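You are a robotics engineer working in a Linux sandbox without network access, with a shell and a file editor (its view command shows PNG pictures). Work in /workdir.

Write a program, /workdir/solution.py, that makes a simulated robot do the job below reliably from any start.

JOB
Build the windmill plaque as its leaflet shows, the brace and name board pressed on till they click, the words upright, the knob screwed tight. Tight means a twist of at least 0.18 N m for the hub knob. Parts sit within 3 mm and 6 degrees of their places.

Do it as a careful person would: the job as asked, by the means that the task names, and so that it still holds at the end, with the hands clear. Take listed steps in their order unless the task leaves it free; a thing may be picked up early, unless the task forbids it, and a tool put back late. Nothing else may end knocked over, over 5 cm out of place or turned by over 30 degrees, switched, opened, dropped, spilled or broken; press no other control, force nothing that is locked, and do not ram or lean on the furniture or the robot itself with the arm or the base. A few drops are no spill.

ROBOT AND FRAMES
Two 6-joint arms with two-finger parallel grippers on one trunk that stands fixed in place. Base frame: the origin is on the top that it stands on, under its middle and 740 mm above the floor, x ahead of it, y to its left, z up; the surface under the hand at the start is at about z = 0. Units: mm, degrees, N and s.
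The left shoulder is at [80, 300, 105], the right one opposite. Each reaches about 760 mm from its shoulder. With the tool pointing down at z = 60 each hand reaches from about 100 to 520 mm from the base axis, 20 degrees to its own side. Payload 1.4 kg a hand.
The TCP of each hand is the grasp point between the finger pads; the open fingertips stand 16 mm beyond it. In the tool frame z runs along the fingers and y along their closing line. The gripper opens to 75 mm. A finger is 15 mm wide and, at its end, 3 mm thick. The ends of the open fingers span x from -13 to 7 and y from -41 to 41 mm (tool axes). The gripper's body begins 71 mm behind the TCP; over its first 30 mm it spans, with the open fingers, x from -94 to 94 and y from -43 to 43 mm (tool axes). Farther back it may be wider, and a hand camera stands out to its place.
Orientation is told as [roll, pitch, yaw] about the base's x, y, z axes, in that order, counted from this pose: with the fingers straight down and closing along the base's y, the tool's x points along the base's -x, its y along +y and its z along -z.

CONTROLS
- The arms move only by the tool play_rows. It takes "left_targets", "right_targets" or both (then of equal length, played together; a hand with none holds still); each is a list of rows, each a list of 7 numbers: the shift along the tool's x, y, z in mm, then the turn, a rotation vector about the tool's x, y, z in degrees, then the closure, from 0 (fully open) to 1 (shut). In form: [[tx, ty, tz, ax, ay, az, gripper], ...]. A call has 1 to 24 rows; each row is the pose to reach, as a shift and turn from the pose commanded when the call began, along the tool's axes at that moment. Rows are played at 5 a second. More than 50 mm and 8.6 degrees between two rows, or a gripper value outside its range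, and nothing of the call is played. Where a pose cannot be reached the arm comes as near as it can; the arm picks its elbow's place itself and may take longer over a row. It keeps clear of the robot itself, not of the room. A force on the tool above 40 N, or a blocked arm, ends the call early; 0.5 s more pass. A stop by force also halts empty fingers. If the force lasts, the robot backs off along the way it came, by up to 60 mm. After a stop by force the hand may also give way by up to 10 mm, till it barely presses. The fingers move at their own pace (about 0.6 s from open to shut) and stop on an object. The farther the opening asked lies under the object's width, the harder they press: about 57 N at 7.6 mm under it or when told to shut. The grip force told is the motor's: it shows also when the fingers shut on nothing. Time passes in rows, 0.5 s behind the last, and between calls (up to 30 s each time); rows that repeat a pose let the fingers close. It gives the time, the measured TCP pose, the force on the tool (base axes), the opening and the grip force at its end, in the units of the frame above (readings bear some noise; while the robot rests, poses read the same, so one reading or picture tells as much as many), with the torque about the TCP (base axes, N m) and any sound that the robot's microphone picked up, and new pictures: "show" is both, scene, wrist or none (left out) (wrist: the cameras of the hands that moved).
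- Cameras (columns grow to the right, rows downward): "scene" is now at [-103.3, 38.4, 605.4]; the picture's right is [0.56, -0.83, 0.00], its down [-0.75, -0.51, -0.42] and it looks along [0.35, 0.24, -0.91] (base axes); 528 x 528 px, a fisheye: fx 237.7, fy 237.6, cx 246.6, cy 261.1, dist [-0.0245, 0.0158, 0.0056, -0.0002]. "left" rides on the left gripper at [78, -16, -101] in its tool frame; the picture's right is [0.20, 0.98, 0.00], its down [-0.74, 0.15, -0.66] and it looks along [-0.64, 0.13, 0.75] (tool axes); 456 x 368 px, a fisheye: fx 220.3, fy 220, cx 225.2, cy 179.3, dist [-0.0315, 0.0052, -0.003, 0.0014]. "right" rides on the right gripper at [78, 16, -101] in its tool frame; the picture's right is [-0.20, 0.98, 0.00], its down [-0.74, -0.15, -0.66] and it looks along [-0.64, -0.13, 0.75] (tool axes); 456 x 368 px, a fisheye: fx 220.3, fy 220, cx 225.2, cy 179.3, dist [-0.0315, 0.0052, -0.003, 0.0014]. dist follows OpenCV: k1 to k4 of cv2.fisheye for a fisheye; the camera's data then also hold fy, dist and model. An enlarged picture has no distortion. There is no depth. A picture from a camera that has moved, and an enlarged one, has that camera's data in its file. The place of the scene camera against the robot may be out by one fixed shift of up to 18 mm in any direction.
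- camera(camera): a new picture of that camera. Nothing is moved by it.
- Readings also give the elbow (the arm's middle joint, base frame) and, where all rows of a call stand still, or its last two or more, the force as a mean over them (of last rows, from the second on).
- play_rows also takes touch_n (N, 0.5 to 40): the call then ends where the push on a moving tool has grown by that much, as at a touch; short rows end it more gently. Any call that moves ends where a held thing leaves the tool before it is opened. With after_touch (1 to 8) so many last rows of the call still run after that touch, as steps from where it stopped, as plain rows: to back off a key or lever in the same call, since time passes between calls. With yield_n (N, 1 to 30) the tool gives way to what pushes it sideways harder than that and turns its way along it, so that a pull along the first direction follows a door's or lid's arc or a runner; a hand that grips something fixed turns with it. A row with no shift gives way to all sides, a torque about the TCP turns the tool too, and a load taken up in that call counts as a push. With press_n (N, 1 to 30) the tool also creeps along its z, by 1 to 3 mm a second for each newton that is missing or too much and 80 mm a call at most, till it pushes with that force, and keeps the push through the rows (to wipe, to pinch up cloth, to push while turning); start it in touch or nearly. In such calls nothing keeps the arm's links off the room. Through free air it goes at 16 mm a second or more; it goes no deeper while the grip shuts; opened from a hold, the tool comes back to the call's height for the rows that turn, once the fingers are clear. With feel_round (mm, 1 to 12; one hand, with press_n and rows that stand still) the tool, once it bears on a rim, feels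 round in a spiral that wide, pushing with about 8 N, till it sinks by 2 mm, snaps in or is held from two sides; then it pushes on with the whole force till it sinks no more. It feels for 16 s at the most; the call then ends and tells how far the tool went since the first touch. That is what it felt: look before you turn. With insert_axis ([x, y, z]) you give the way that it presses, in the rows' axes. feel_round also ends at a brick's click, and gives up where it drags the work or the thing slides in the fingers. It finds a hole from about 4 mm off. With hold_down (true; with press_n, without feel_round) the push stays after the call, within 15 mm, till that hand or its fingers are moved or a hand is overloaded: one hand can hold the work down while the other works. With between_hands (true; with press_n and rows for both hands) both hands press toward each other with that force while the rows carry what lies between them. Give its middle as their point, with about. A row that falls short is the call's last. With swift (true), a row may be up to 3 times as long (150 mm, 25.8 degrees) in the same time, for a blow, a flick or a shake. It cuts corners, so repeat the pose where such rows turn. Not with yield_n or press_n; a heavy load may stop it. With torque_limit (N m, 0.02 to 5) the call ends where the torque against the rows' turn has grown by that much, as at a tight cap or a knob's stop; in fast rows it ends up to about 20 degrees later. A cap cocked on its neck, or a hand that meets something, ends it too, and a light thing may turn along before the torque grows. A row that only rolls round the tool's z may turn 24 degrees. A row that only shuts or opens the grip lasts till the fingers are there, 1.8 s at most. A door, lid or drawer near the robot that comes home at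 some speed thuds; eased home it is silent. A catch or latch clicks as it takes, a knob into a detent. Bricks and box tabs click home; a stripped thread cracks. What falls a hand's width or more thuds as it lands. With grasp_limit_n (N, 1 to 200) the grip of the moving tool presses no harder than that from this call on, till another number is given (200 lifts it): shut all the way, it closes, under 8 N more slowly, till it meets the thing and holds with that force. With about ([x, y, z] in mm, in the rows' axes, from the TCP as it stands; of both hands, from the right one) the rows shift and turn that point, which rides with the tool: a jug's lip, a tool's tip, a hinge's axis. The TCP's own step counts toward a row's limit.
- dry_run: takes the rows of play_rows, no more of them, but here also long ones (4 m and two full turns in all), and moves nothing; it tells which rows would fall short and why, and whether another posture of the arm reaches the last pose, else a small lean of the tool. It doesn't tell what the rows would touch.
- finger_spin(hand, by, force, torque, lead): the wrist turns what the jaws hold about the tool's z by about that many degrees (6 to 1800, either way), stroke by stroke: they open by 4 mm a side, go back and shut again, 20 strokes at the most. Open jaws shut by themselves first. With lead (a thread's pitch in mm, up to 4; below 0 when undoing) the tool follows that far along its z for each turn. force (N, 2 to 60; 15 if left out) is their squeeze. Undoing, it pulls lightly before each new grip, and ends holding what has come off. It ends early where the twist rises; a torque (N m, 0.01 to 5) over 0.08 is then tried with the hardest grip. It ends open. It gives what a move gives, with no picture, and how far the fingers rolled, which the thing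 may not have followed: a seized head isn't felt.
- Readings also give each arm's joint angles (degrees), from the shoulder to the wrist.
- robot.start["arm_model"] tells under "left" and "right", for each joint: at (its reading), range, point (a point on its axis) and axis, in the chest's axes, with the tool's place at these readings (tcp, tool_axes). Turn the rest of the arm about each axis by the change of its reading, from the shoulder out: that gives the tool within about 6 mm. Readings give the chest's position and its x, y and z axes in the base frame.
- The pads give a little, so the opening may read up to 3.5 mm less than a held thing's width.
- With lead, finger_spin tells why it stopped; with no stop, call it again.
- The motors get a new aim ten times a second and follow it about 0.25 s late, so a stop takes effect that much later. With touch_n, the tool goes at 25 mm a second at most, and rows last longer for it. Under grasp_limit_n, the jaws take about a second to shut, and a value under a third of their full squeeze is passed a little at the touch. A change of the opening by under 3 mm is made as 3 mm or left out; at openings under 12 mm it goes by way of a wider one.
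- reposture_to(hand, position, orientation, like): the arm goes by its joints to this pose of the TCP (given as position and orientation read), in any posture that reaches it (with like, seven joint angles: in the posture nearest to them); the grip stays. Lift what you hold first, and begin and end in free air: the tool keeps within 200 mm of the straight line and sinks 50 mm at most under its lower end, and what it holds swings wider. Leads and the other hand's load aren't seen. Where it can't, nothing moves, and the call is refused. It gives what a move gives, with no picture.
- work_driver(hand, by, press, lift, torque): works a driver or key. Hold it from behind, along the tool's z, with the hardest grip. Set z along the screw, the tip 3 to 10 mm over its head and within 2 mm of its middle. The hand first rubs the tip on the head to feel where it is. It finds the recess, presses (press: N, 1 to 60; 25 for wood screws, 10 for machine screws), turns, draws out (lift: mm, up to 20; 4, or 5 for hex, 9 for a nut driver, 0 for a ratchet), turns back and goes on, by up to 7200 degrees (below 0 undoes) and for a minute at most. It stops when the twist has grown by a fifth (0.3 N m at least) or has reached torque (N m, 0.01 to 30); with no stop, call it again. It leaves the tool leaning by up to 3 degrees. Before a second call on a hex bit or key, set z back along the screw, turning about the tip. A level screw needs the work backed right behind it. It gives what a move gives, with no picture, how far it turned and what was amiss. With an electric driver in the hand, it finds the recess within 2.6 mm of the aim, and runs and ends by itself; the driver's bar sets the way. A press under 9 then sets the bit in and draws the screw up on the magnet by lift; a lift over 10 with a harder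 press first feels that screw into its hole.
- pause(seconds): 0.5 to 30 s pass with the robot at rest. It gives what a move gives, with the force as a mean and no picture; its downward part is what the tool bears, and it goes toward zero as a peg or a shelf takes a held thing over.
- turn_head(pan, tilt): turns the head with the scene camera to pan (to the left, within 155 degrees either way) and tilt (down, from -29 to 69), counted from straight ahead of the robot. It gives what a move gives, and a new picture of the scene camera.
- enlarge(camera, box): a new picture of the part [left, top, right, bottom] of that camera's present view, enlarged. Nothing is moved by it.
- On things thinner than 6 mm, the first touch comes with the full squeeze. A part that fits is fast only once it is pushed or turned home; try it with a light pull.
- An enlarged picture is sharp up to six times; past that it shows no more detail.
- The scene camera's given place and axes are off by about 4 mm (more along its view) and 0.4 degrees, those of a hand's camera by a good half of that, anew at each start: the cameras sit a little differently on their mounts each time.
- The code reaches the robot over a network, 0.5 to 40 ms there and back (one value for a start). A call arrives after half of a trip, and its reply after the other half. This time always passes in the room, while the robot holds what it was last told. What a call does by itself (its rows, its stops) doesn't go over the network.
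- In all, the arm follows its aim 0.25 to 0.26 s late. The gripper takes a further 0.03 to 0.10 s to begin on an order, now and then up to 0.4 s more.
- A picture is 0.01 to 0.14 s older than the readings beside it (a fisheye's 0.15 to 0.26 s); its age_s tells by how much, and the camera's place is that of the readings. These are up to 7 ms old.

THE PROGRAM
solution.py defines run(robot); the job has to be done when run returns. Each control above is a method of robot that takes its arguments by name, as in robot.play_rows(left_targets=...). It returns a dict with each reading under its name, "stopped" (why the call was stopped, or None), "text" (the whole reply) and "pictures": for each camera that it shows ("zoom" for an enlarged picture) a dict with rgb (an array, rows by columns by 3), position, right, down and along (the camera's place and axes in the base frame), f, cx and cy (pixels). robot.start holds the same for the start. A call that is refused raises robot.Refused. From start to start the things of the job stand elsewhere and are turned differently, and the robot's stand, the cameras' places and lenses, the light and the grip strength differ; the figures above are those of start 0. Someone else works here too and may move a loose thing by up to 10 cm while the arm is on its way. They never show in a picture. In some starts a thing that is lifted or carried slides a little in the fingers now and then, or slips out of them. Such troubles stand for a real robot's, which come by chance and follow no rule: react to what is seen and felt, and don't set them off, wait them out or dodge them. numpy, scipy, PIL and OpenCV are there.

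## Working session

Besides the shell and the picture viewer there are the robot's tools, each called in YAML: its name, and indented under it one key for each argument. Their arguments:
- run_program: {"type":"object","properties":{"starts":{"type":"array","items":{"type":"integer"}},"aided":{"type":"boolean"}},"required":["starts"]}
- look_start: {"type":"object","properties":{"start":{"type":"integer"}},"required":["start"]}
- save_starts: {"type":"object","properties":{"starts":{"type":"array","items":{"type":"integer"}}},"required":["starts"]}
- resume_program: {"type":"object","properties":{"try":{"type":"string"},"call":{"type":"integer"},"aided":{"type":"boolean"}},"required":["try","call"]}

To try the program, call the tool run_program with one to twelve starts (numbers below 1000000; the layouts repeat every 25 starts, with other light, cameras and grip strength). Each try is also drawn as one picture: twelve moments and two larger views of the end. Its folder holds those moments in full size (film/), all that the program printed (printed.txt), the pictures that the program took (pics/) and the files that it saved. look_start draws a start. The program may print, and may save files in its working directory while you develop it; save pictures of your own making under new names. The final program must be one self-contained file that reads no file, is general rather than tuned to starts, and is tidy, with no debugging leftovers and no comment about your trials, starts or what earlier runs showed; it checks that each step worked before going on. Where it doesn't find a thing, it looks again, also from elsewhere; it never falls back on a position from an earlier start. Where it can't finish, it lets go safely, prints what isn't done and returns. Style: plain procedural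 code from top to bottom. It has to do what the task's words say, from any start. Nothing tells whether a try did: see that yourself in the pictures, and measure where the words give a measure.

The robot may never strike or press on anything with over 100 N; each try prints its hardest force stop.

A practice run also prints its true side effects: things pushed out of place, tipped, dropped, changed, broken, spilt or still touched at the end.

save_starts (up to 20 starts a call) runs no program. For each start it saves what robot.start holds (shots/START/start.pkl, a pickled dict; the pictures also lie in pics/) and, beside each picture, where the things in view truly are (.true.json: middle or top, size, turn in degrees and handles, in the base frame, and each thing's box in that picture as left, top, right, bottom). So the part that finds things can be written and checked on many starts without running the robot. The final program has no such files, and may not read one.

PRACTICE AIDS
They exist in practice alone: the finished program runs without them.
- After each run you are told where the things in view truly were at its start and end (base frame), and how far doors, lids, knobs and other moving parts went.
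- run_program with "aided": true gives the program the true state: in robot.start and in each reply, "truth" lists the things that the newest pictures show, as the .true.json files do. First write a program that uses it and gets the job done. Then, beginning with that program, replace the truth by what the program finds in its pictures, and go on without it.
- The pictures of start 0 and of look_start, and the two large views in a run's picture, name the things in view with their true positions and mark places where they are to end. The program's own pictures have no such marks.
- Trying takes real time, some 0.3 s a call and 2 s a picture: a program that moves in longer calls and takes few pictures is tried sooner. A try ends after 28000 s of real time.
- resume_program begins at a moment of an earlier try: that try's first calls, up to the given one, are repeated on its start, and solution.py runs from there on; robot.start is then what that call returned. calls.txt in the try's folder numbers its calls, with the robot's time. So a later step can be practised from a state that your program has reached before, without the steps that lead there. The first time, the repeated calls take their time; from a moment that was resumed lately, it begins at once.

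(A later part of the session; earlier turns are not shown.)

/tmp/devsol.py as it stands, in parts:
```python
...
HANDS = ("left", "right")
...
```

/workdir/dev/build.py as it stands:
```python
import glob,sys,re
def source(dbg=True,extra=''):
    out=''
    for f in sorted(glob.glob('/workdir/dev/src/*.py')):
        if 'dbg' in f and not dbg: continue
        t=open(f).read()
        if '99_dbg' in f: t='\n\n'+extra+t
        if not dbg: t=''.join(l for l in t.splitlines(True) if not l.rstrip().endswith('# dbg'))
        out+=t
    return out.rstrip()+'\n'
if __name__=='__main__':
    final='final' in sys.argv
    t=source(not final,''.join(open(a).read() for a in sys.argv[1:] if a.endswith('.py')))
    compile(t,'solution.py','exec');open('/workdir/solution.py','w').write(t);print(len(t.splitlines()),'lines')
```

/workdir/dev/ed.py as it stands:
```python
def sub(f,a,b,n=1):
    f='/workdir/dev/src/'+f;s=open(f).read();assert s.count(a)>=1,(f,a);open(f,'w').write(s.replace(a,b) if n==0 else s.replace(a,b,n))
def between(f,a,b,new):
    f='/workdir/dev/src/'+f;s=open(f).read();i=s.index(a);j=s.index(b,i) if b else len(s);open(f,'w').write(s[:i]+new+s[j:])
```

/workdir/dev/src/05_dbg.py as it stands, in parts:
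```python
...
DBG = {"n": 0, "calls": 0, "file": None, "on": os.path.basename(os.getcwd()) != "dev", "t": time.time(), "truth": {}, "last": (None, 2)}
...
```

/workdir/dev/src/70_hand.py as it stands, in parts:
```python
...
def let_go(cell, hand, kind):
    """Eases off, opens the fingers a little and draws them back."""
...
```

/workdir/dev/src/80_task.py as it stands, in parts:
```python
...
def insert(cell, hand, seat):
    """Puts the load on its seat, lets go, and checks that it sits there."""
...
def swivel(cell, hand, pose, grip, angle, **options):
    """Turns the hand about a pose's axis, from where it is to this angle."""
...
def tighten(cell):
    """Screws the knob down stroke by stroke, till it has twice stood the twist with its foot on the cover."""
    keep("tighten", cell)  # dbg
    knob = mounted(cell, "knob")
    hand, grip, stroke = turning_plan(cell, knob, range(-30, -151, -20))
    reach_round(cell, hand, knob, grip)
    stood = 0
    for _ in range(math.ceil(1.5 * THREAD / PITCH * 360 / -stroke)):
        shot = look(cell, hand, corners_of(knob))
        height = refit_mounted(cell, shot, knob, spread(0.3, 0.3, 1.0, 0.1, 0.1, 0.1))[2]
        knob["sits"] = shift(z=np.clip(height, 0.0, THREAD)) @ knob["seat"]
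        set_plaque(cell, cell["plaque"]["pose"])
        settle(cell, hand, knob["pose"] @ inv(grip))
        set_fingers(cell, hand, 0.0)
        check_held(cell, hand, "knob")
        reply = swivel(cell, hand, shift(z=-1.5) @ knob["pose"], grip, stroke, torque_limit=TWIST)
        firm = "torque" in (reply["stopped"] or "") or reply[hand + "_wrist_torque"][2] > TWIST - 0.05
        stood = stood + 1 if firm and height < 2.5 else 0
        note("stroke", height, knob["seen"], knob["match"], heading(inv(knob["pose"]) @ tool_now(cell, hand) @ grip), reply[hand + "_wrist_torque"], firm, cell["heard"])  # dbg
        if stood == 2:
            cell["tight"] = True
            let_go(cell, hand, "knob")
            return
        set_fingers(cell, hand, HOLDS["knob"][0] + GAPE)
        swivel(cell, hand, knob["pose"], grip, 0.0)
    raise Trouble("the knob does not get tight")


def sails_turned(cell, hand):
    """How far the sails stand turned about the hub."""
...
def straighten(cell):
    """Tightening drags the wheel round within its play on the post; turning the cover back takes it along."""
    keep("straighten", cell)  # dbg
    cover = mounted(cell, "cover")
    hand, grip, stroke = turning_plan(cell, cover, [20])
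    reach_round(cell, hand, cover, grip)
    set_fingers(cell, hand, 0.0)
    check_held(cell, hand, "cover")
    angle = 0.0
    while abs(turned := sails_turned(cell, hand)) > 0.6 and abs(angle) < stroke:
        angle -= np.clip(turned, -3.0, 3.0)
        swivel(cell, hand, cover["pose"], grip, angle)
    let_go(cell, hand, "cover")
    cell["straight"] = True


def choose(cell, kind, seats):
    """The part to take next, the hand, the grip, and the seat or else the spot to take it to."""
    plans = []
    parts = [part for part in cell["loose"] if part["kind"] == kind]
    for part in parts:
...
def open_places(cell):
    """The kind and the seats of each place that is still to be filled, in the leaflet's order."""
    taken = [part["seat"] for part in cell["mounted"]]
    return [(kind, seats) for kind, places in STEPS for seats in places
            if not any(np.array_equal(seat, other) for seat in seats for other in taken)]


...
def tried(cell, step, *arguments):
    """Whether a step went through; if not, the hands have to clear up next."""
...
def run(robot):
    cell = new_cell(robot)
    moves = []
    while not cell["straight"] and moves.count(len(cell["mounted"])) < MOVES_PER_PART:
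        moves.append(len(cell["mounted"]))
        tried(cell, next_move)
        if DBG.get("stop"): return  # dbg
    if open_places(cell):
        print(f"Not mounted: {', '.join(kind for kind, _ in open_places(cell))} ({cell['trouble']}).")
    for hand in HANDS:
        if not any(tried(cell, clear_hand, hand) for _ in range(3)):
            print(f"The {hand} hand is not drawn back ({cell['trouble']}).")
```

```bash
cd /workdir; cat > /tmp/e.py <<'EOF'
import sys; sys.path.insert(0,'/workdir/dev')
from ed import *
sub('80_task.py','''    angle = 0.0
    while abs(turned := sails_turned(cell, hand)) > 0.6 and abs(angle) < stroke:
        angle -= np.clip(turned, -3.0, 3.0)
        swivel(cell, hand, cover["pose"], grip, angle)
    let_go(cell, hand, "cover")
    cell["straight"] = True
''','''    angle = 0.0
    for _ in range(10):
        turned = sails_turned(cell, hand)
        if abs(turned) < 0.6 or abs(angle) >= stroke:
            break
        angle -= np.clip(turned, -3.0, 3.0)
        swivel(cell, hand, cover["pose"], grip, angle)
    cell["straight"] = True
    let_go(cell, hand, "cover")
    if abs(turned) > 2.5:
        print(f"The sails stand turned by {turned:.0f} degrees.")
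''')
sub('80_task.py','''        tried(cell, next_move)
        if DBG.get("stop"): return  # dbg
    if open_places(cell):
        print(f"Not mounted: {', '.join(kind for kind, _ in open_places(cell))} ({cell['trouble']}).")
''','''        tried(cell, next_move)
    if open_places(cell):
        print(f"Not mounted: {', '.join(kind for kind, _ in open_places(cell))} ({cell['trouble']}).")
    elif not cell["tight"]:
        print(f"The knob is not tight ({cell['trouble']}).")
    elif not cell["straight"]:
        print(f"The sails are not set straight ({cell['trouble']}).")
''')
sub('80_task.py','''            cell["tight"] = True
            let_go''','''            cell["tight"], cell["failed"] = True, {hand: [] for hand in HANDS}
            let_go''')
sub('05_dbg.py','> 3000','> 5400')
EOF
python3 /tmp/e.py; python3 dev/build.py; cat dev/lg; ls runs | tail -5; df -h /workdir | tail -1; du -sh runs
```

```text
2311 lines
#!/bin/bash
# lg RUN FROM TO [pattern]
python3 - "$@" <<'P'
import sys,re
r,a,b=sys.argv[1],int(sys.argv[2]),int(sys.argv[3]);pat=sys.argv[4] if len(sys.argv)>4 else None
for l in open(f'/workdir/runs/{r}/log.txt'):
    m=re.match(r'\[(\d+)\] (.*)',l)
    if not m or not a<=int(m[1])<=b: continue
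    if (re.search(pat,m[2]) if pat else not re.match('guess|fitted|lag |register|route|camera',m[2])):
        print(re.sub(r'np\.\w+\(([^)]*)\)',r'\1',re.sub(r' +',' ',l.rstrip())).replace('[ ','[')[:210])
P
024_start1
025_start1
026_start1
027_start1
028_start1
/dev/vda        252G  4.2G   77G   6% /
2.7G	runs
```

run_program:
  starts: [1,2,5,7]

```text
start 1: the program ran to its end; ended at 1303 s after 1091 calls; force stops 0; side effects: none; picture: runs/029_start1/film.png
truly, at the start (base frame, mm): pallet plaque middle [340.0, -20.0, 52.0], turned -90.0 degrees; tower leg middle [430.0, 181.0, 15.0], turned -1.0 degrees; tower leg middle [430.0, 135.0, 15.0], turned 1.0 degrees; slotted wheel middle [477.0, 385.0, 17.0], turned 150.0 degrees; red windmill sail middle [201.0, -196.0, 19.0], turned 1.0 degrees; silver windmill sail middle [479.0, -220.0, 19.0], turned -85.0 degrees; red windmill sail middle [221.0, -350.0, 19.0], turned -87.0 degrees; silver windmill sail middle [307.0, -220.0, 19.0], turned -89.0 degrees; red windmill sail middle [307.0, -350.0, 19.0], turned -91.0 degrees; silver windmill sail middle [258.0, -444.0, 19.0], turned 179.0 degrees; red windmill sail middle [393.0, -220.0, 19.0], turned -95.0 degrees; silver windmill sail middle [409.0, -366.0, 19.0], turned 3.0 degrees; white hub cover middle [216.0, 358.0, 15.0], turned -103.0 degrees; tower brace middle [305.0, 175.0, 15.0], turned -86.0 degrees; red name board middle [290.0, 320.0, 15.0], turned -93.0 degrees; hub knob middle [167.0, 156.0, 20.0], turned -110.0 degrees
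truly, at the end (base frame, mm): pallet plaque middle [340.0, -20.0, 52.0], turned -90.0 degrees; tower leg middle [273.0, 12.0, 31.0], turned -15.0 degrees; tower leg middle [273.0, -51.0, 31.0], turned 15.0 degrees; slotted wheel middle [380.0, -20.0, 63.0], turned 90.0 degrees; red windmill sail middle [380.0, -80.0, 69.0], turned -90.0 degrees; silver windmill sail middle [338.0, 22.0, 69.0], turned 135.0 degrees; red windmill sail middle [440.0, -18.0, 69.0], turned 3.0 degrees; silver windmill sail middle [337.0, -61.0, 69.0], turned -138.0 degrees; red windmill sail middle [380.0, 39.0, 69.0], turned 90.0 degrees; silver windmill sail middle [422.0, -62.0, 69.0], turned -45.0 degrees; red windmill sail middle [320.0, -20.0, 69.0], turned -179.0 degrees; silver windmill sail middle [422.0, 22.0, 69.0], turned 45.0 degrees; white hub cover middle [380.0, -19.0, 77.0], turned -110.0 degrees; tower brace middle [262.0, -20.0, 43.0], turned -90.0 degrees; red name board middle [214.0, -20.0, 43.0], turned -90.0 degrees; hub knob middle [380.0, -20.0, 97.0], turned -172.0 degrees

start 2: the program ran to its end; ended at 1191 s after 991 calls; force stops 0; side effects: none; picture: runs/029_start2/film.png
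truly, at the start (base frame, mm): pallet plaque middle [340.0, -119.0, 52.0], turned -89.0 degrees; tower leg middle [428.0, 82.0, 15.0], turned 0.0 degrees; tower leg middle [428.0, 36.0, 15.0], turned 2.0 degrees; slotted wheel middle [465.0, 263.0, 17.0], turned -105.0 degrees; red windmill sail middle [206.0, -328.0, 19.0], turned 159.0 degrees; silver windmill sail middle [481.0, -318.0, 19.0], turned -84.0 degrees; red windmill sail middle [193.0, -448.0, 19.0], turned 86.0 degrees; silver windmill sail middle [309.0, -320.0, 19.0], turned -88.0 degrees; red windmill sail middle [320.0, -521.0, 19.0], turned 73.0 degrees; silver windmill sail middle [412.0, -430.0, 19.0], turned 82.0 degrees; red windmill sail middle [395.0, -319.0, 19.0], turned -94.0 degrees; silver windmill sail middle [517.0, -469.0, 19.0], turned 42.0 degrees; white hub cover middle [217.0, 284.0, 15.0], turned -45.0 degrees; tower brace middle [303.0, 75.0, 15.0], turned -85.0 degrees; red name board middle [204.0, 203.0, 15.0], turned -9.0 degrees; hub knob middle [220.0, 144.0, 24.0], turned 10.0 degrees
truly, at the end (base frame, mm): pallet plaque middle [339.0, -119.0, 52.0], turned -89.0 degrees; tower leg middle [272.0, -89.0, 31.0], turned -14.0 degrees; tower leg middle [272.0, -151.0, 31.0], turned 16.0 degrees; slotted wheel middle [379.0, -119.0, 63.0], turned -180.0 degrees; red windmill sail middle [320.0, -118.0, 69.0], turned 179.0 degrees; silver windmill sail middle [338.0, -77.0, 69.0], turned 135.0 degrees; red windmill sail middle [438.0, -120.0, 69.0], turned -1.0 degrees; silver windmill sail middle [422.0, -160.0, 69.0], turned -44.0 degrees; red windmill sail middle [377.0, -59.0, 69.0], turned 93.0 degrees; silver windmill sail middle [338.0, -162.0, 69.0], turned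 -133.0 degrees; red windmill sail middle [380.0, -178.0, 69.0], turned -89.0 degrees; silver windmill sail middle [422.0, -76.0, 69.0], turned 45.0 degrees; white hub cover middle [380.0, -119.0, 77.0], turned -168.0 degrees; tower brace middle [261.0, -120.0, 43.0], turned -90.0 degrees; red name board middle [213.0, -120.0, 43.0], turned -89.0 degrees; hub knob middle [379.0, -119.0, 97.0], turned -48.0 degrees

start 5: the program ran to its end; ended at 1168 s after 873 calls; force stops 0; side effects: none; picture: runs/029_start5/film.png
truly, at the start (base frame, mm): pallet plaque middle [340.0, -120.0, 52.0], turned -90.0 degrees; tower leg middle [430.0, 81.0, 15.0], turned -1.0 degrees; tower leg middle [430.0, 35.0, 15.0], turned 1.0 degrees; slotted wheel middle [421.0, 287.0, 17.0], turned -102.0 degrees; red windmill sail middle [184.0, -332.0, 19.0], turned -94.0 degrees; silver windmill sail middle [479.0, -320.0, 19.0], turned -85.0 degrees; red windmill sail middle [169.0, -468.0, 16.0], turned -123.0 degrees; silver windmill sail middle [307.0, -320.0, 19.0], turned -89.0 degrees; red windmill sail middle [287.0, -465.0, 19.0], turned -143.0 degrees; silver windmill sail middle [393.0, -450.0, 19.0], turned -93.0 degrees; red windmill sail middle [393.0, -320.0, 19.0], turned -95.0 degrees; silver windmill sail middle [512.0, -544.0, 19.0], turned -105.0 degrees; white hub cover middle [199.0, 96.0, 15.0], turned -138.0 degrees; tower brace middle [305.0, 75.0, 15.0], turned -86.0 degrees; red name board middle [290.0, 220.0, 15.0], turned -93.0 degrees; hub knob middle [218.0, 211.0, 24.0], turned -86.0 degrees
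truly, at the end (base frame, mm): pallet plaque middle [340.0, -120.0, 52.0], turned -90.0 degrees; tower leg middle [272.0, -88.0, 31.0], turned -15.0 degrees; tower leg middle [272.0, -152.0, 31.0], turned 14.0 degrees; slotted wheel middle [380.0, -120.0, 63.0], turned -179.0 degrees; red windmill sail middle [321.0, -120.0, 69.0], turned 180.0 degrees; silver windmill sail middle [339.0, -163.0, 69.0], turned -133.0 degrees; red windmill sail middle [439.0, -121.0, 69.0], turned -1.0 degrees; silver windmill sail middle [337.0, -78.0, 69.0], turned 136.0 degrees; red windmill sail middle [380.0, -179.0, 69.0], turned -89.0 degrees; silver windmill sail middle [422.0, -162.0, 69.0], turned -45.0 degrees; red windmill sail middle [379.0, -60.0, 69.0], turned 90.0 degrees; silver windmill sail middle [421.0, -77.0, 69.0], turned 46.0 degrees; white hub cover middle [380.0, -121.0, 77.0], turned 97.0 degrees; tower brace middle [262.0, -120.0, 43.0], turned -90.0 degrees; red name board middle [214.0, -120.0, 43.0], turned -90.0 degrees; hub knob middle [380.0, -120.0, 97.0], turned 153.0 degrees

start 7: the program ran to its end; ended at 1216 s after 954 calls; force stops 0; side effects: none; picture: runs/029_start7/film.png
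truly, at the start (base frame, mm): pallet plaque middle [340.0, -20.0, 52.0], turned -90.0 degrees; tower leg middle [430.0, 181.0, 15.0], turned -1.0 degrees; tower leg middle [430.0, 135.0, 15.0], turned 1.0 degrees; slotted wheel middle [509.0, 337.0, 17.0], turned 97.0 degrees; red windmill sail middle [162.0, -197.0, 16.0], turned -37.0 degrees; silver windmill sail middle [479.0, -220.0, 19.0], turned -85.0 degrees; red windmill sail middle [182.0, -346.0, 19.0], turned -93.0 degrees; silver windmill sail middle [307.0, -220.0, 19.0], turned -89.0 degrees; red windmill sail middle [307.0, -350.0, 19.0], turned -91.0 degrees; silver windmill sail middle [393.0, -350.0, 19.0], turned -93.0 degrees; red windmill sail middle [393.0, -220.0, 19.0], turned -95.0 degrees; silver windmill sail middle [513.0, -372.0, 19.0], turned 65.0 degrees; white hub cover middle [60.0, 114.0, 6.0], turned 3.0 degrees; tower brace middle [305.0, 175.0, 15.0], turned -86.0 degrees; red name board middle [245.0, 353.0, 15.0], turned 173.0 degrees; hub knob middle [133.0, 127.0, 15.0], turned 55.0 degrees
truly, at the end (base frame, mm): pallet plaque middle [339.0, -20.0, 52.0], turned -90.0 degrees; tower leg middle [271.0, 12.0, 31.0], turned -15.0 degrees; tower leg middle [271.0, -51.0, 31.0], turned 15.0 degrees; slotted wheel middle [379.0, -20.0, 63.0], turned 90.0 degrees; red windmill sail middle [438.0, -20.0, 69.0], turned -1.0 degrees; silver windmill sail middle [421.0, -61.0, 69.0], turned -44.0 degrees; red windmill sail middle [378.0, -80.0, 69.0], turned -91.0 degrees; silver windmill sail middle [338.0, -63.0, 69.0], turned -133.0 degrees; red windmill sail middle [379.0, 39.0, 69.0], turned 90.0 degrees; silver windmill sail middle [421.0, 22.0, 69.0], turned 45.0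 degrees; red windmill sail middle [320.0, -21.0, 69.0], turned -179.0 degrees; silver windmill sail middle [336.0, 22.0, 69.0], turned 136.0 degrees; white hub cover middle [379.0, -21.0, 77.0], turned 61.0 degrees; tower brace middle [261.0, -20.0, 43.0], turned -90.0 degrees; red name board middle [213.0, -20.0, 43.0], turned -90.0 degrees; hub knob middle [379.0, -20.0, 97.0], turned -7.0 degrees
```

View /workdir/runs/029_start7/film.png

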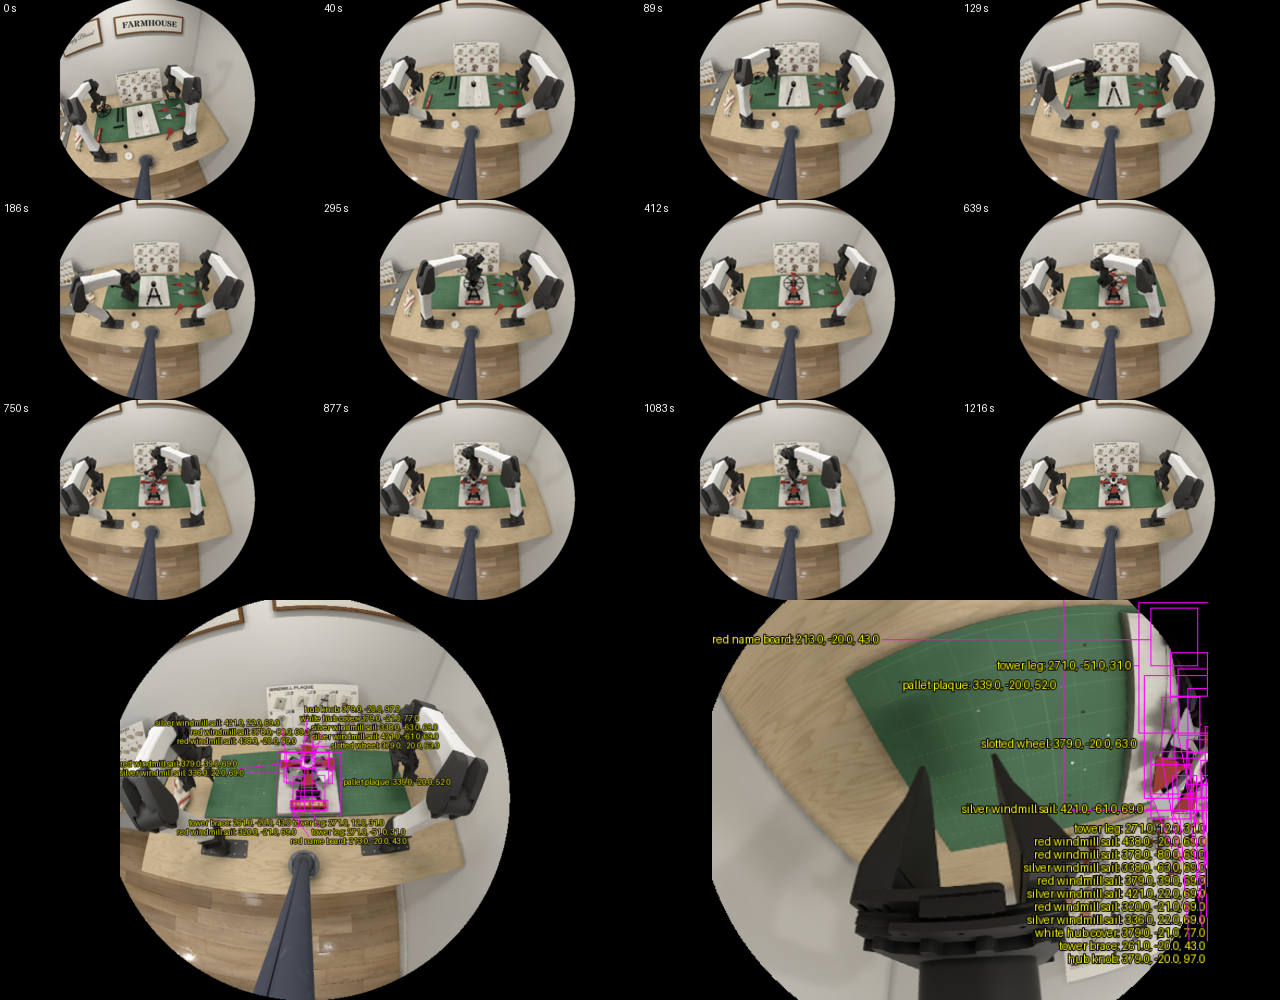

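```bash
cd /workdir; for s in 1 2 5 7; do echo == $s; cat runs/029_start$s/printed.txt; dev/lg 029_start$s 0 2000 'TROUBLE|CRASH|stopped|short|^sails|turning'; dev/lg 029_start$s 0 2000 'stroke' | tail -3; done; ls runs/029_start1
```

```text
== 1
[26] TROUBLE the leg is not where it was seen
[394] dry left [178.85 -207.25 28.29] left hand would fall short: row 4, 5 (row 4: joint 6 at its end (1 is at the shoulder); short by 91.0 mm and 125.0 degrees; no clear posture reaches t
[395] dry left [182.09 -207.27 28.99] left hand would fall short: row 4, 5 (row 4: joint 4, 6 at its end (1 is at the shoulder); short by 91.0 mm and 124.0 degrees; no clear posture reache
[396] dry left [175.47 -207.26 29.56] left hand would fall short: row 4, 5 (row 4: joint 4 at its end (1 is at the shoulder); short by 177.0 mm and 242.0 degrees; no clear posture reaches
[397] dry left [172.17 -207.26 30.08] left hand would fall short: row 4, 5 (row 4: joint 4 at its end (1 is at the shoulder); short by 195.0 mm and 261.0 degrees; no clear posture reaches
[427] dry left [174.3 -206.77 29.82] left hand would fall short: row 4, 5 (row 4: the arm would meet the other arm; short by 17.0 mm and 24.0 degrees; no clear posture reaches the last po
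[428] dry left [171.02 -206.82 30.44] left hand would fall short: row 2, 3, 4, 5 (row 2: the arm would meet the other arm; short by 5.0 mm and 13.0 degrees; no clear posture reaches the la
[458] dry right [220. -200.19 27.59] right hand would fall short: row 4, 5 (row 4: joint 6 at its end (1 is at the shoulder); short by 16.0 mm and 165.0 degrees; another posture of the ar
[459] dry right [220. -196.9 27. ] right hand would fall short: row 4, 5 (row 4: joint 6 at its end (1 is at the shoulder); short by 16.0 mm and 169.0 degrees; another posture of the ar
[460] dry right [220. -203.24 27.45] right hand would fall short: row 3, 4, 5 (row 3: the arm would meet the robot's body; short by 8.0 mm and 17.0 degrees; another posture of the arm rea
[464] dry right [220. -193.53 28.38] right hand would fall short: row 4, 5 (row 4: joint 6 at its end (1 is at the shoulder); short by 16.0 mm and 171.0 degrees; another posture of the ar
[466] dry right [220. -190.23 28.99] right hand would fall short: row 4, 5 (row 4: joint 6 at its end (1 is at the shoulder); short by 18.0 mm and 172.0 degrees; another posture of the ar
[467] dry right [218.05 -196.9 28.47] right hand would fall short: row 4, 5 (row 4: joint 6 at its end (1 is at the shoulder); short by 15.0 mm and 167.0 degrees; another posture of the ar
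[468] dry right [221.95 -196.9 28.47] right hand would fall short: row 4, 5 (row 4: joint 6 at its end (1 is at the shoulder); short by 17.0 mm and 170.0 degrees; another posture of the ar
[469] dry right [220. -205.09 26.95] right hand would fall short: row 3, 4, 5 (row 3: the arm would meet the robot's body; short by 11.0 mm and 22.0 degrees; another posture of the arm re
[471] dry right [218.05 -200.16 29.05] right hand would fall short: row 3, 4, 5 (row 3: the arm would meet the robot's body; short by 5.0 mm and 10.0 degrees; another posture of the arm rea
[707] dry left [208.61 341.02 27.6 ] left hand would fall short: row 2, 3, 4, 5 (row 2: the arm would meet the robot's body; short by 12.0 mm and 21.0 degrees; another posture of the arm
[708] dry left [211.21 340.34 27.6 ] left hand would fall short: row 1, 2, 3, 4, 5 (row 1: the arm would meet the robot's body; short by 4.0 mm and 6.0 degrees; another posture of the arm
[710] dry left [207.1 338.36 27.46] left hand would fall short: row 2, 3, 4, 5 (row 2: the arm would meet the robot's body; short by 15.0 mm and 24.0 degrees; another posture of the arm
[713] dry left [211.23 337.28 27.46] left hand would fall short: row 1, 2, 3, 4, 5 (row 1: the arm would meet the robot's body; short by 6.0 mm and 9.0 degrees; another posture of the arm
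[752] dry left [154.79 142.5 24.13] left hand would fall short: row 4 (row 4: the arm would meet the robot's body; short by 7.0 mm and 1.0 degrees; no clear posture reaches the last pose
[758] dry left [154.79 142.5 24.13] left hand would fall short: row 4, 5 (row 4: the arm would meet the robot's body; short by 8.0 mm and 3.0 degrees; no clear posture reaches the last p
[762] dry right [154.79 142.5 24.13] right hand would fall short: row 4, 5 (row 4: the arm would meet the other arm; short by 28.0 mm and 5.0 degrees; no clear posture reaches the last po
[763] dry right [154.79 142.5 24.13] right hand would fall short: row 4, 5 (row 4: the arm would meet the other arm; short by 32.0 mm and 5.0 degrees; no clear posture reaches the last po
[765] dry right [154.79 142.5 24.13] right hand would fall short: row 4, 5 (row 4: joint 6 at its end (1 is at the shoulder); short by 83.0 mm and 126.0 degrees; no clear posture reaches
[778] dry left [157.84 142.9 24.95] left hand would fall short: row 3, 4 (row 3: the arm would meet the robot's body; short by 13.0 mm and 7.0 degrees; another posture of the arm reaches
[782] dry left [157.84 142.9 24.95] left hand would fall short: row 1 (row 1: the arm would meet the robot's body; short by 4.0 mm and 6.0 degrees; another posture of the arm reaches the
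[784] dry left [157.84 142.9 24.95] left hand would fall short: row 1, 4, 5 (row 1: the arm would meet the robot's body; short by 8.0 mm and 14.0 degrees; no clear posture reaches the la
[788] dry right [157.84 142.9 24.95] right hand would fall short: row 4, 5 (row 4: the arm would meet the other arm; short by 34.0 mm and 6.0 degrees; no clear posture reaches the last po
[791] dry right [157.84 142.9 24.95] right hand would fall short: row 4, 5 (row 4: the arm would meet the other arm; short by 24.0 mm and 5.0 degrees; no clear posture reaches the last po
[792] dry right [157.84 142.9 24.95] right hand would fall short: row 4, 5 (row 4: the arm would meet the other arm; short by 21.0 mm and 3.0 degrees; no clear posture reaches the last po
[794] dry right [157.84 142.9 24.95] right hand would fall short: row 4, 5 (row 4: joint 6 at its end (1 is at the shoulder); short by 83.0 mm and 126.0 degrees; no clear posture reaches
[796] dry right [158.94 140.01 26.52] right hand would fall short: row 4, 5 (row 4: the arm would meet the robot's body; short by 4.0 mm and 1.0 degrees; no clear posture reaches the last
[863] turning knob 33.30 right -110 24.00
[1058] stopped stopped in row 14 (right hand): the torque grew by the amount asked; the commanded pose is now the measured one [3.7, 1.6, 1.3]
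[1065] stopped stopped in row 3 (right hand): the torque grew by the amount asked; the commanded pose is now the measured one [-3.4, -2.2, -0.7]
[1069] turning cover 127.61 left 20 12.00
[1080] sails 576 0.73 [-0.18 -0.19 -0.2 0.08 0.04 -2.53]
[1082] sails 567 0.74 [-0.3 -0.23 -0.06 0.1 0.04 -1.71]
[1084] sails 575 0.72 [-0.28 -0.35 -0.04 0.09 0.03 -0.36]
[1047] stroke 0.42 122 0.82 -108.81 [-0.36, 0.05, 0.09] False
[1058] stroke -0.07 120 0.82 -63.04 [0.08, 0.2, -0.05] True
[1065] stroke -0.08 124 0.78 -4.62 [0.07, -0.1, -0.1] True
== 2
[160] dry right [213.75 197.78 29.56] right hand would fall short: row 4, 5 (row 4: joint 6 at its end (1 is at the shoulder); short by 90.0 mm and 133.0 degrees; no clear posture reaches
[161] dry right [210.45 198.29 30.94] right hand would fall short: row 4, 5 (row 4: joint 4 at its end (1 is at the shoulder); short by 185.0 mm and 270.0 degrees; no clear posture reaches
[164] dry right [207.21 198.79 31.57] right hand would fall short: row 4, 5 (row 4: joint 4 at its end (1 is at the shoulder); short by 196.0 mm and 281.0 degrees; no clear posture reaches
[390] dry right [233.53 60. 28.38] right hand would fall short: row 3, 4, 5 (row 3: joint 6 at its end (1 is at the shoulder); short by 35.0 mm and 170.0 degrees; another posture of the
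[392] dry right [263.59 36.46 27.59] right hand would fall short: row 4, 5 (row 4: joint 6 at its end (1 is at the shoulder); short by 41.0 mm and 171.0 degrees; another posture of the ar
[444] dry right [200.86 -468.08 28.4 ] right hand would fall short: row 4, 5 (row 4: joint 6 at its end (1 is at the shoulder); short by 51.0 mm and 176.0 degrees; another posture of the ar
[445] dry right [201.61 -458.4 27.47] right hand would fall short: row 4, 5 (row 4: joint 6 at its end (1 is at the shoulder); short by 56.0 mm and 171.0 degrees; another posture of the ar
[446] dry right [200.45 -473.46 28.99] right hand would fall short: row 4, 5 (row 4: joint 6 at its end (1 is at the shoulder); short by 49.0 mm and 177.0 degrees; another posture of the ar
[447] dry right [201.75 -456.56 26.98] right hand would fall short: row 4, 5 (row 4: joint 6 at its end (1 is at the shoulder); short by 56.0 mm and 169.0 degrees; another posture of the ar
[448] dry right [203.07 -464.87 28.49] right hand would fall short: row 4, 5 (row 4: joint 6 at its end (1 is at the shoulder); short by 54.0 mm and 176.0 degrees; another posture of the ar
[449] dry right [199.43 -461.32 29.08] right hand would fall short: row 4, 5 (row 4: joint 6 at its end (1 is at the shoulder); short by 54.0 mm and 174.0 degrees; another posture of the ar
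[450] dry right [203.32 -461.62 29.08] right hand would fall short: row 4, 5 (row 4: joint 6 at its end (1 is at the shoulder); short by 56.0 mm and 173.0 degrees; another posture of the ar
[669] dry left [222.32 281.71 26.99] left hand would fall short: row 4, 5 (row 4: the arm would meet the robot's body; short by 8.0 mm and 1.0 degrees; no clear posture reaches the last p
[670] dry left [222.58 282.66 26.99] left hand would fall short: row 4, 5 (row 4: the arm would meet the robot's body; short by 13.0 mm and 4.0 degrees; no clear posture reaches the last
[687] dry left [216.03 275.81 26.97] left hand would fall short: row 2, 3, 4, 5 (row 2: the arm would meet the robot's body; short by 16.0 mm and 25.0 degrees; another posture of the arm
[689] dry left [219.71 272.1 26.97] left hand would fall short: row 1, 2, 3, 4, 5 (row 1: the arm would meet the robot's body; short by 4.0 mm and 6.0 degrees; another posture of the arm
[690] dry left [222.89 280.83 27.02] left hand would fall short: row 3, 4, 5 (row 3: the arm would meet the robot's body; short by 8.0 mm and 9.0 degrees; no clear posture reaches the las
[691] dry left [223.15 281.78 27.02] left hand would fall short: row 4, 5 (row 4: the arm would meet the robot's body; short by 6.0 mm and 3.0 degrees; no clear posture reaches the last p
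[692] dry left [223.14 279.88 27.02] left hand would fall short: row 2, 3, 4, 5 (row 2: the arm would meet the robot's body; short by 6.0 mm and 9.0 degrees; another posture of the arm re
[694] dry left [223.83 279.18 27.02] left hand would fall short: row 2, 3, 4, 5 (row 2: the arm would meet the robot's body; short by 13.0 mm and 26.0 degrees; another posture of the arm
[696] dry left [224.78 278.92 27.02] left hand would fall short: row 1, 2, 3, 4, 5 (row 1: the arm would meet the robot's body; short by 3.0 mm and 5.0 degrees; another posture of the arm
[821] turning knob 22.71 right -150 12.00
[960] stopped stopped in row 12 (right hand): the torque grew by the amount asked; the commanded pose is now the measured one [-2.5, 0.3, 0.0]
[967] stopped stopped in row 3 (right hand): the torque grew by the amount asked; the commanded pose is now the measured one [-1.7, -0.3, 0.0]
[971] turning cover 128.58 right 20 0.00
[979] sails 545 0.67 [0.24 -0.25 -0.36 -0.01 0.1 -3.58]
[981] sails 543 0.67 [0.2 -0.22 -0.34 0.01 0.05 -2.41]
[983] sails 539 0.65 [-0.07 -0.15 -0.33 0.01 0.04 -0.48]
[952] stroke 0.73 131 0.81 -148.81 [-0.11, 0.22, 0.07] False
[960] stroke 0.34 131 0.80 -55.99 [-0.22, -0.24, -0.14] True
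[967] stroke 0.23 132 0.83 -2.26 [-0.14, 0.19, -0.09] True
== 5
[702] turning knob 21.16 right -150 12.00
[840] stopped stopped in row 12 (right hand): the torque grew by the amount asked; the commanded pose is now the measured one [0.5, 0.5, 1.2]
[847] stopped stopped in row 4 (right hand): the torque grew by the amount asked; the commanded pose is now the measured one [-2.2, -0.6, -0.7]
[851] turning cover 128.12 right 20 0.00
[860] sails 554 0.77 [-0.2 0.4 -0.13 0.04 -0.09 -3.77]
[862] sails 557 0.77 [-0.32 0.46 -0.07 0.01 -0.02 -2.6 ]
[864] sails 561 0.77 [-0.06 0.03 -0.11 0. -0.07 -1.03]
[866] sails 562 0.75 [0.31 -0.07 -0.11 0.03 -0.06 0.26]
[832] stroke 0.66 129 0.82 -148.75 [-0.2, 0.21, 0.1] False
[840] stroke 0.29 130 0.79 -56.05 [-0.08, 0.25, -0.05] True
[847] stroke 0.17 128 0.80 -6.32 [-0.06, 0.11, -0.04] True
== 7
[152] dry left [220. 181.47 28.38] left hand would fall short: row 4, 5 (row 4: joint 6 at its end (1 is at the shoulder); short by 19.0 mm and 101.0 degrees; another posture of the arm
[632] dry right [59.24 113.64 18.58] right hand would fall short: row 4, 5 (row 4: joint 6 at its end (1 is at the shoulder); short by 61.0 mm and 173.0 degrees; another posture of the ar
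[633] dry right [59.93 116.23 18.58] right hand would fall short: row 4, 5 (row 4: joint 6 at its end (1 is at the shoulder); short by 58.0 mm and 144.0 degrees; another posture of the ar
[635] dry right [56.02 116.97 19.37] right hand would fall short: row 4, 5 (row 4: the arm would meet the robot's body; short by 20.0 mm and 3.0 degrees; no clear posture reaches the last
[636] dry right [53.48 116.97 19.37] right hand would fall short: row 4, 5 (row 4: joint 6 at its end (1 is at the shoulder); short by 62.0 mm and 175.0 degrees; another posture of the ar
[637] dry left [54.75 121.42 18.58] left hand would fall short: row 4, 5 (row 4: the arm would meet the robot's body; short by 63.0 mm and 18.0 degrees; no clear posture reaches the last
[645] dry right [47.96 116.56 18.61] right hand would fall short: row 2, 3, 4, 5 (row 2: the arm would meet the robot's body; short by 12.0 mm and 25.0 degrees; another posture of the arm
[646] dry right [54.41 117.35 19.4 ] right hand would fall short: row 4, 5 (row 4: the arm would meet the robot's body; short by 11.0 mm and 13.0 degrees; no clear posture reaches the las
[647] dry left [53.1 121.79 18.61] left hand would fall short: row 4, 5 (row 4: the arm would meet the robot's body; short by 58.0 mm and 16.0 degrees; no clear posture reaches the last
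[648] dry left [55.7 121.11 18.61] left hand would fall short: row 4 (row 4: the arm would meet the robot's body; short by 19.0 mm and 6.0 degrees; no clear posture reaches the last pos
[653] TROUBLE the cover is not where it was seen
[660] dry right [93.76 69.05 18.61] right hand would fall short: row 5 (row 5: the arm would meet the robot's body; short by 7.0 mm and 1.0 degrees; no clear posture reaches the last pos
[663] dry left [91.17 73.55 18.61] left hand would fall short: row 5 (row 5: the arm would meet the robot's body; short by 7.0 mm and 1.0 degrees; no clear posture reaches the last pose
[667] dry left [93.76 69.05 18.61] left hand would fall short: row 4, 5 (row 4: joint 6 at its end (1 is at the shoulder); short by 45.0 mm and 126.0 degrees; no clear posture reaches t
[668] dry right [89.84 68.32 19.41] right hand would fall short: row 2, 3, 4, 5 (row 2: the arm would meet the robot's body; short by 6.0 mm and 10.0 degrees; another posture of the arm
[678] dry right [95.02 67.27 18.6 ] right hand would fall short: row 4, 5 (row 4: joint 6 at its end (1 is at the shoulder); short by 77.0 mm and 135.0 degrees; no clear posture reaches
[680] dry left [92.41 71.76 18.6 ] left hand would fall short: row 3, 4, 5 (row 3: the arm would meet the robot's body; short by 3.0 mm and 2.0 degrees; no clear posture reaches the las
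[757] turning knob 31.41 right -130 12.00
[919] stopped stopped in row 15 (right hand): the torque grew by the amount asked; the commanded pose is now the measured one [-2.8, -2.7, 1.2]
[926] stopped stopped in row 4 (right hand): the torque grew by the amount asked; the commanded pose is now the measured one [-1.8, -1.6, -0.4]
[930] turning cover 128.38 left 20 12.00
[941] sails 583 0.74 [0.34 -0.16 -0.28 -0.02 -0.05 -3.98]
[943] sails 582 0.75 [0.14 -0.58 -0.21 -0.03 -0.09 -2.9 ]
[945] sails 575 0.75 [0.08 -0.63 -0.14 0.03 -0.1 -1.09]
[947] sails 585 0.75 [0.45 -0.11 -0.16 0.03 -0.08 0.28]
[910] stroke 0.57 127 0.76 -129.01 [-0.26, -0.02, 0.12] False
[919] stroke 0.28 126 0.79 -70.89 [0.11, 0.12, -0.06] True
[926] stroke -0.07 128 0.75 -8.00 [-0.21, 0.09, -0.03] True
calls.txt
film
film.png
keep
log.txt
pics
printed.txt
replies.pkl
solution.py
```

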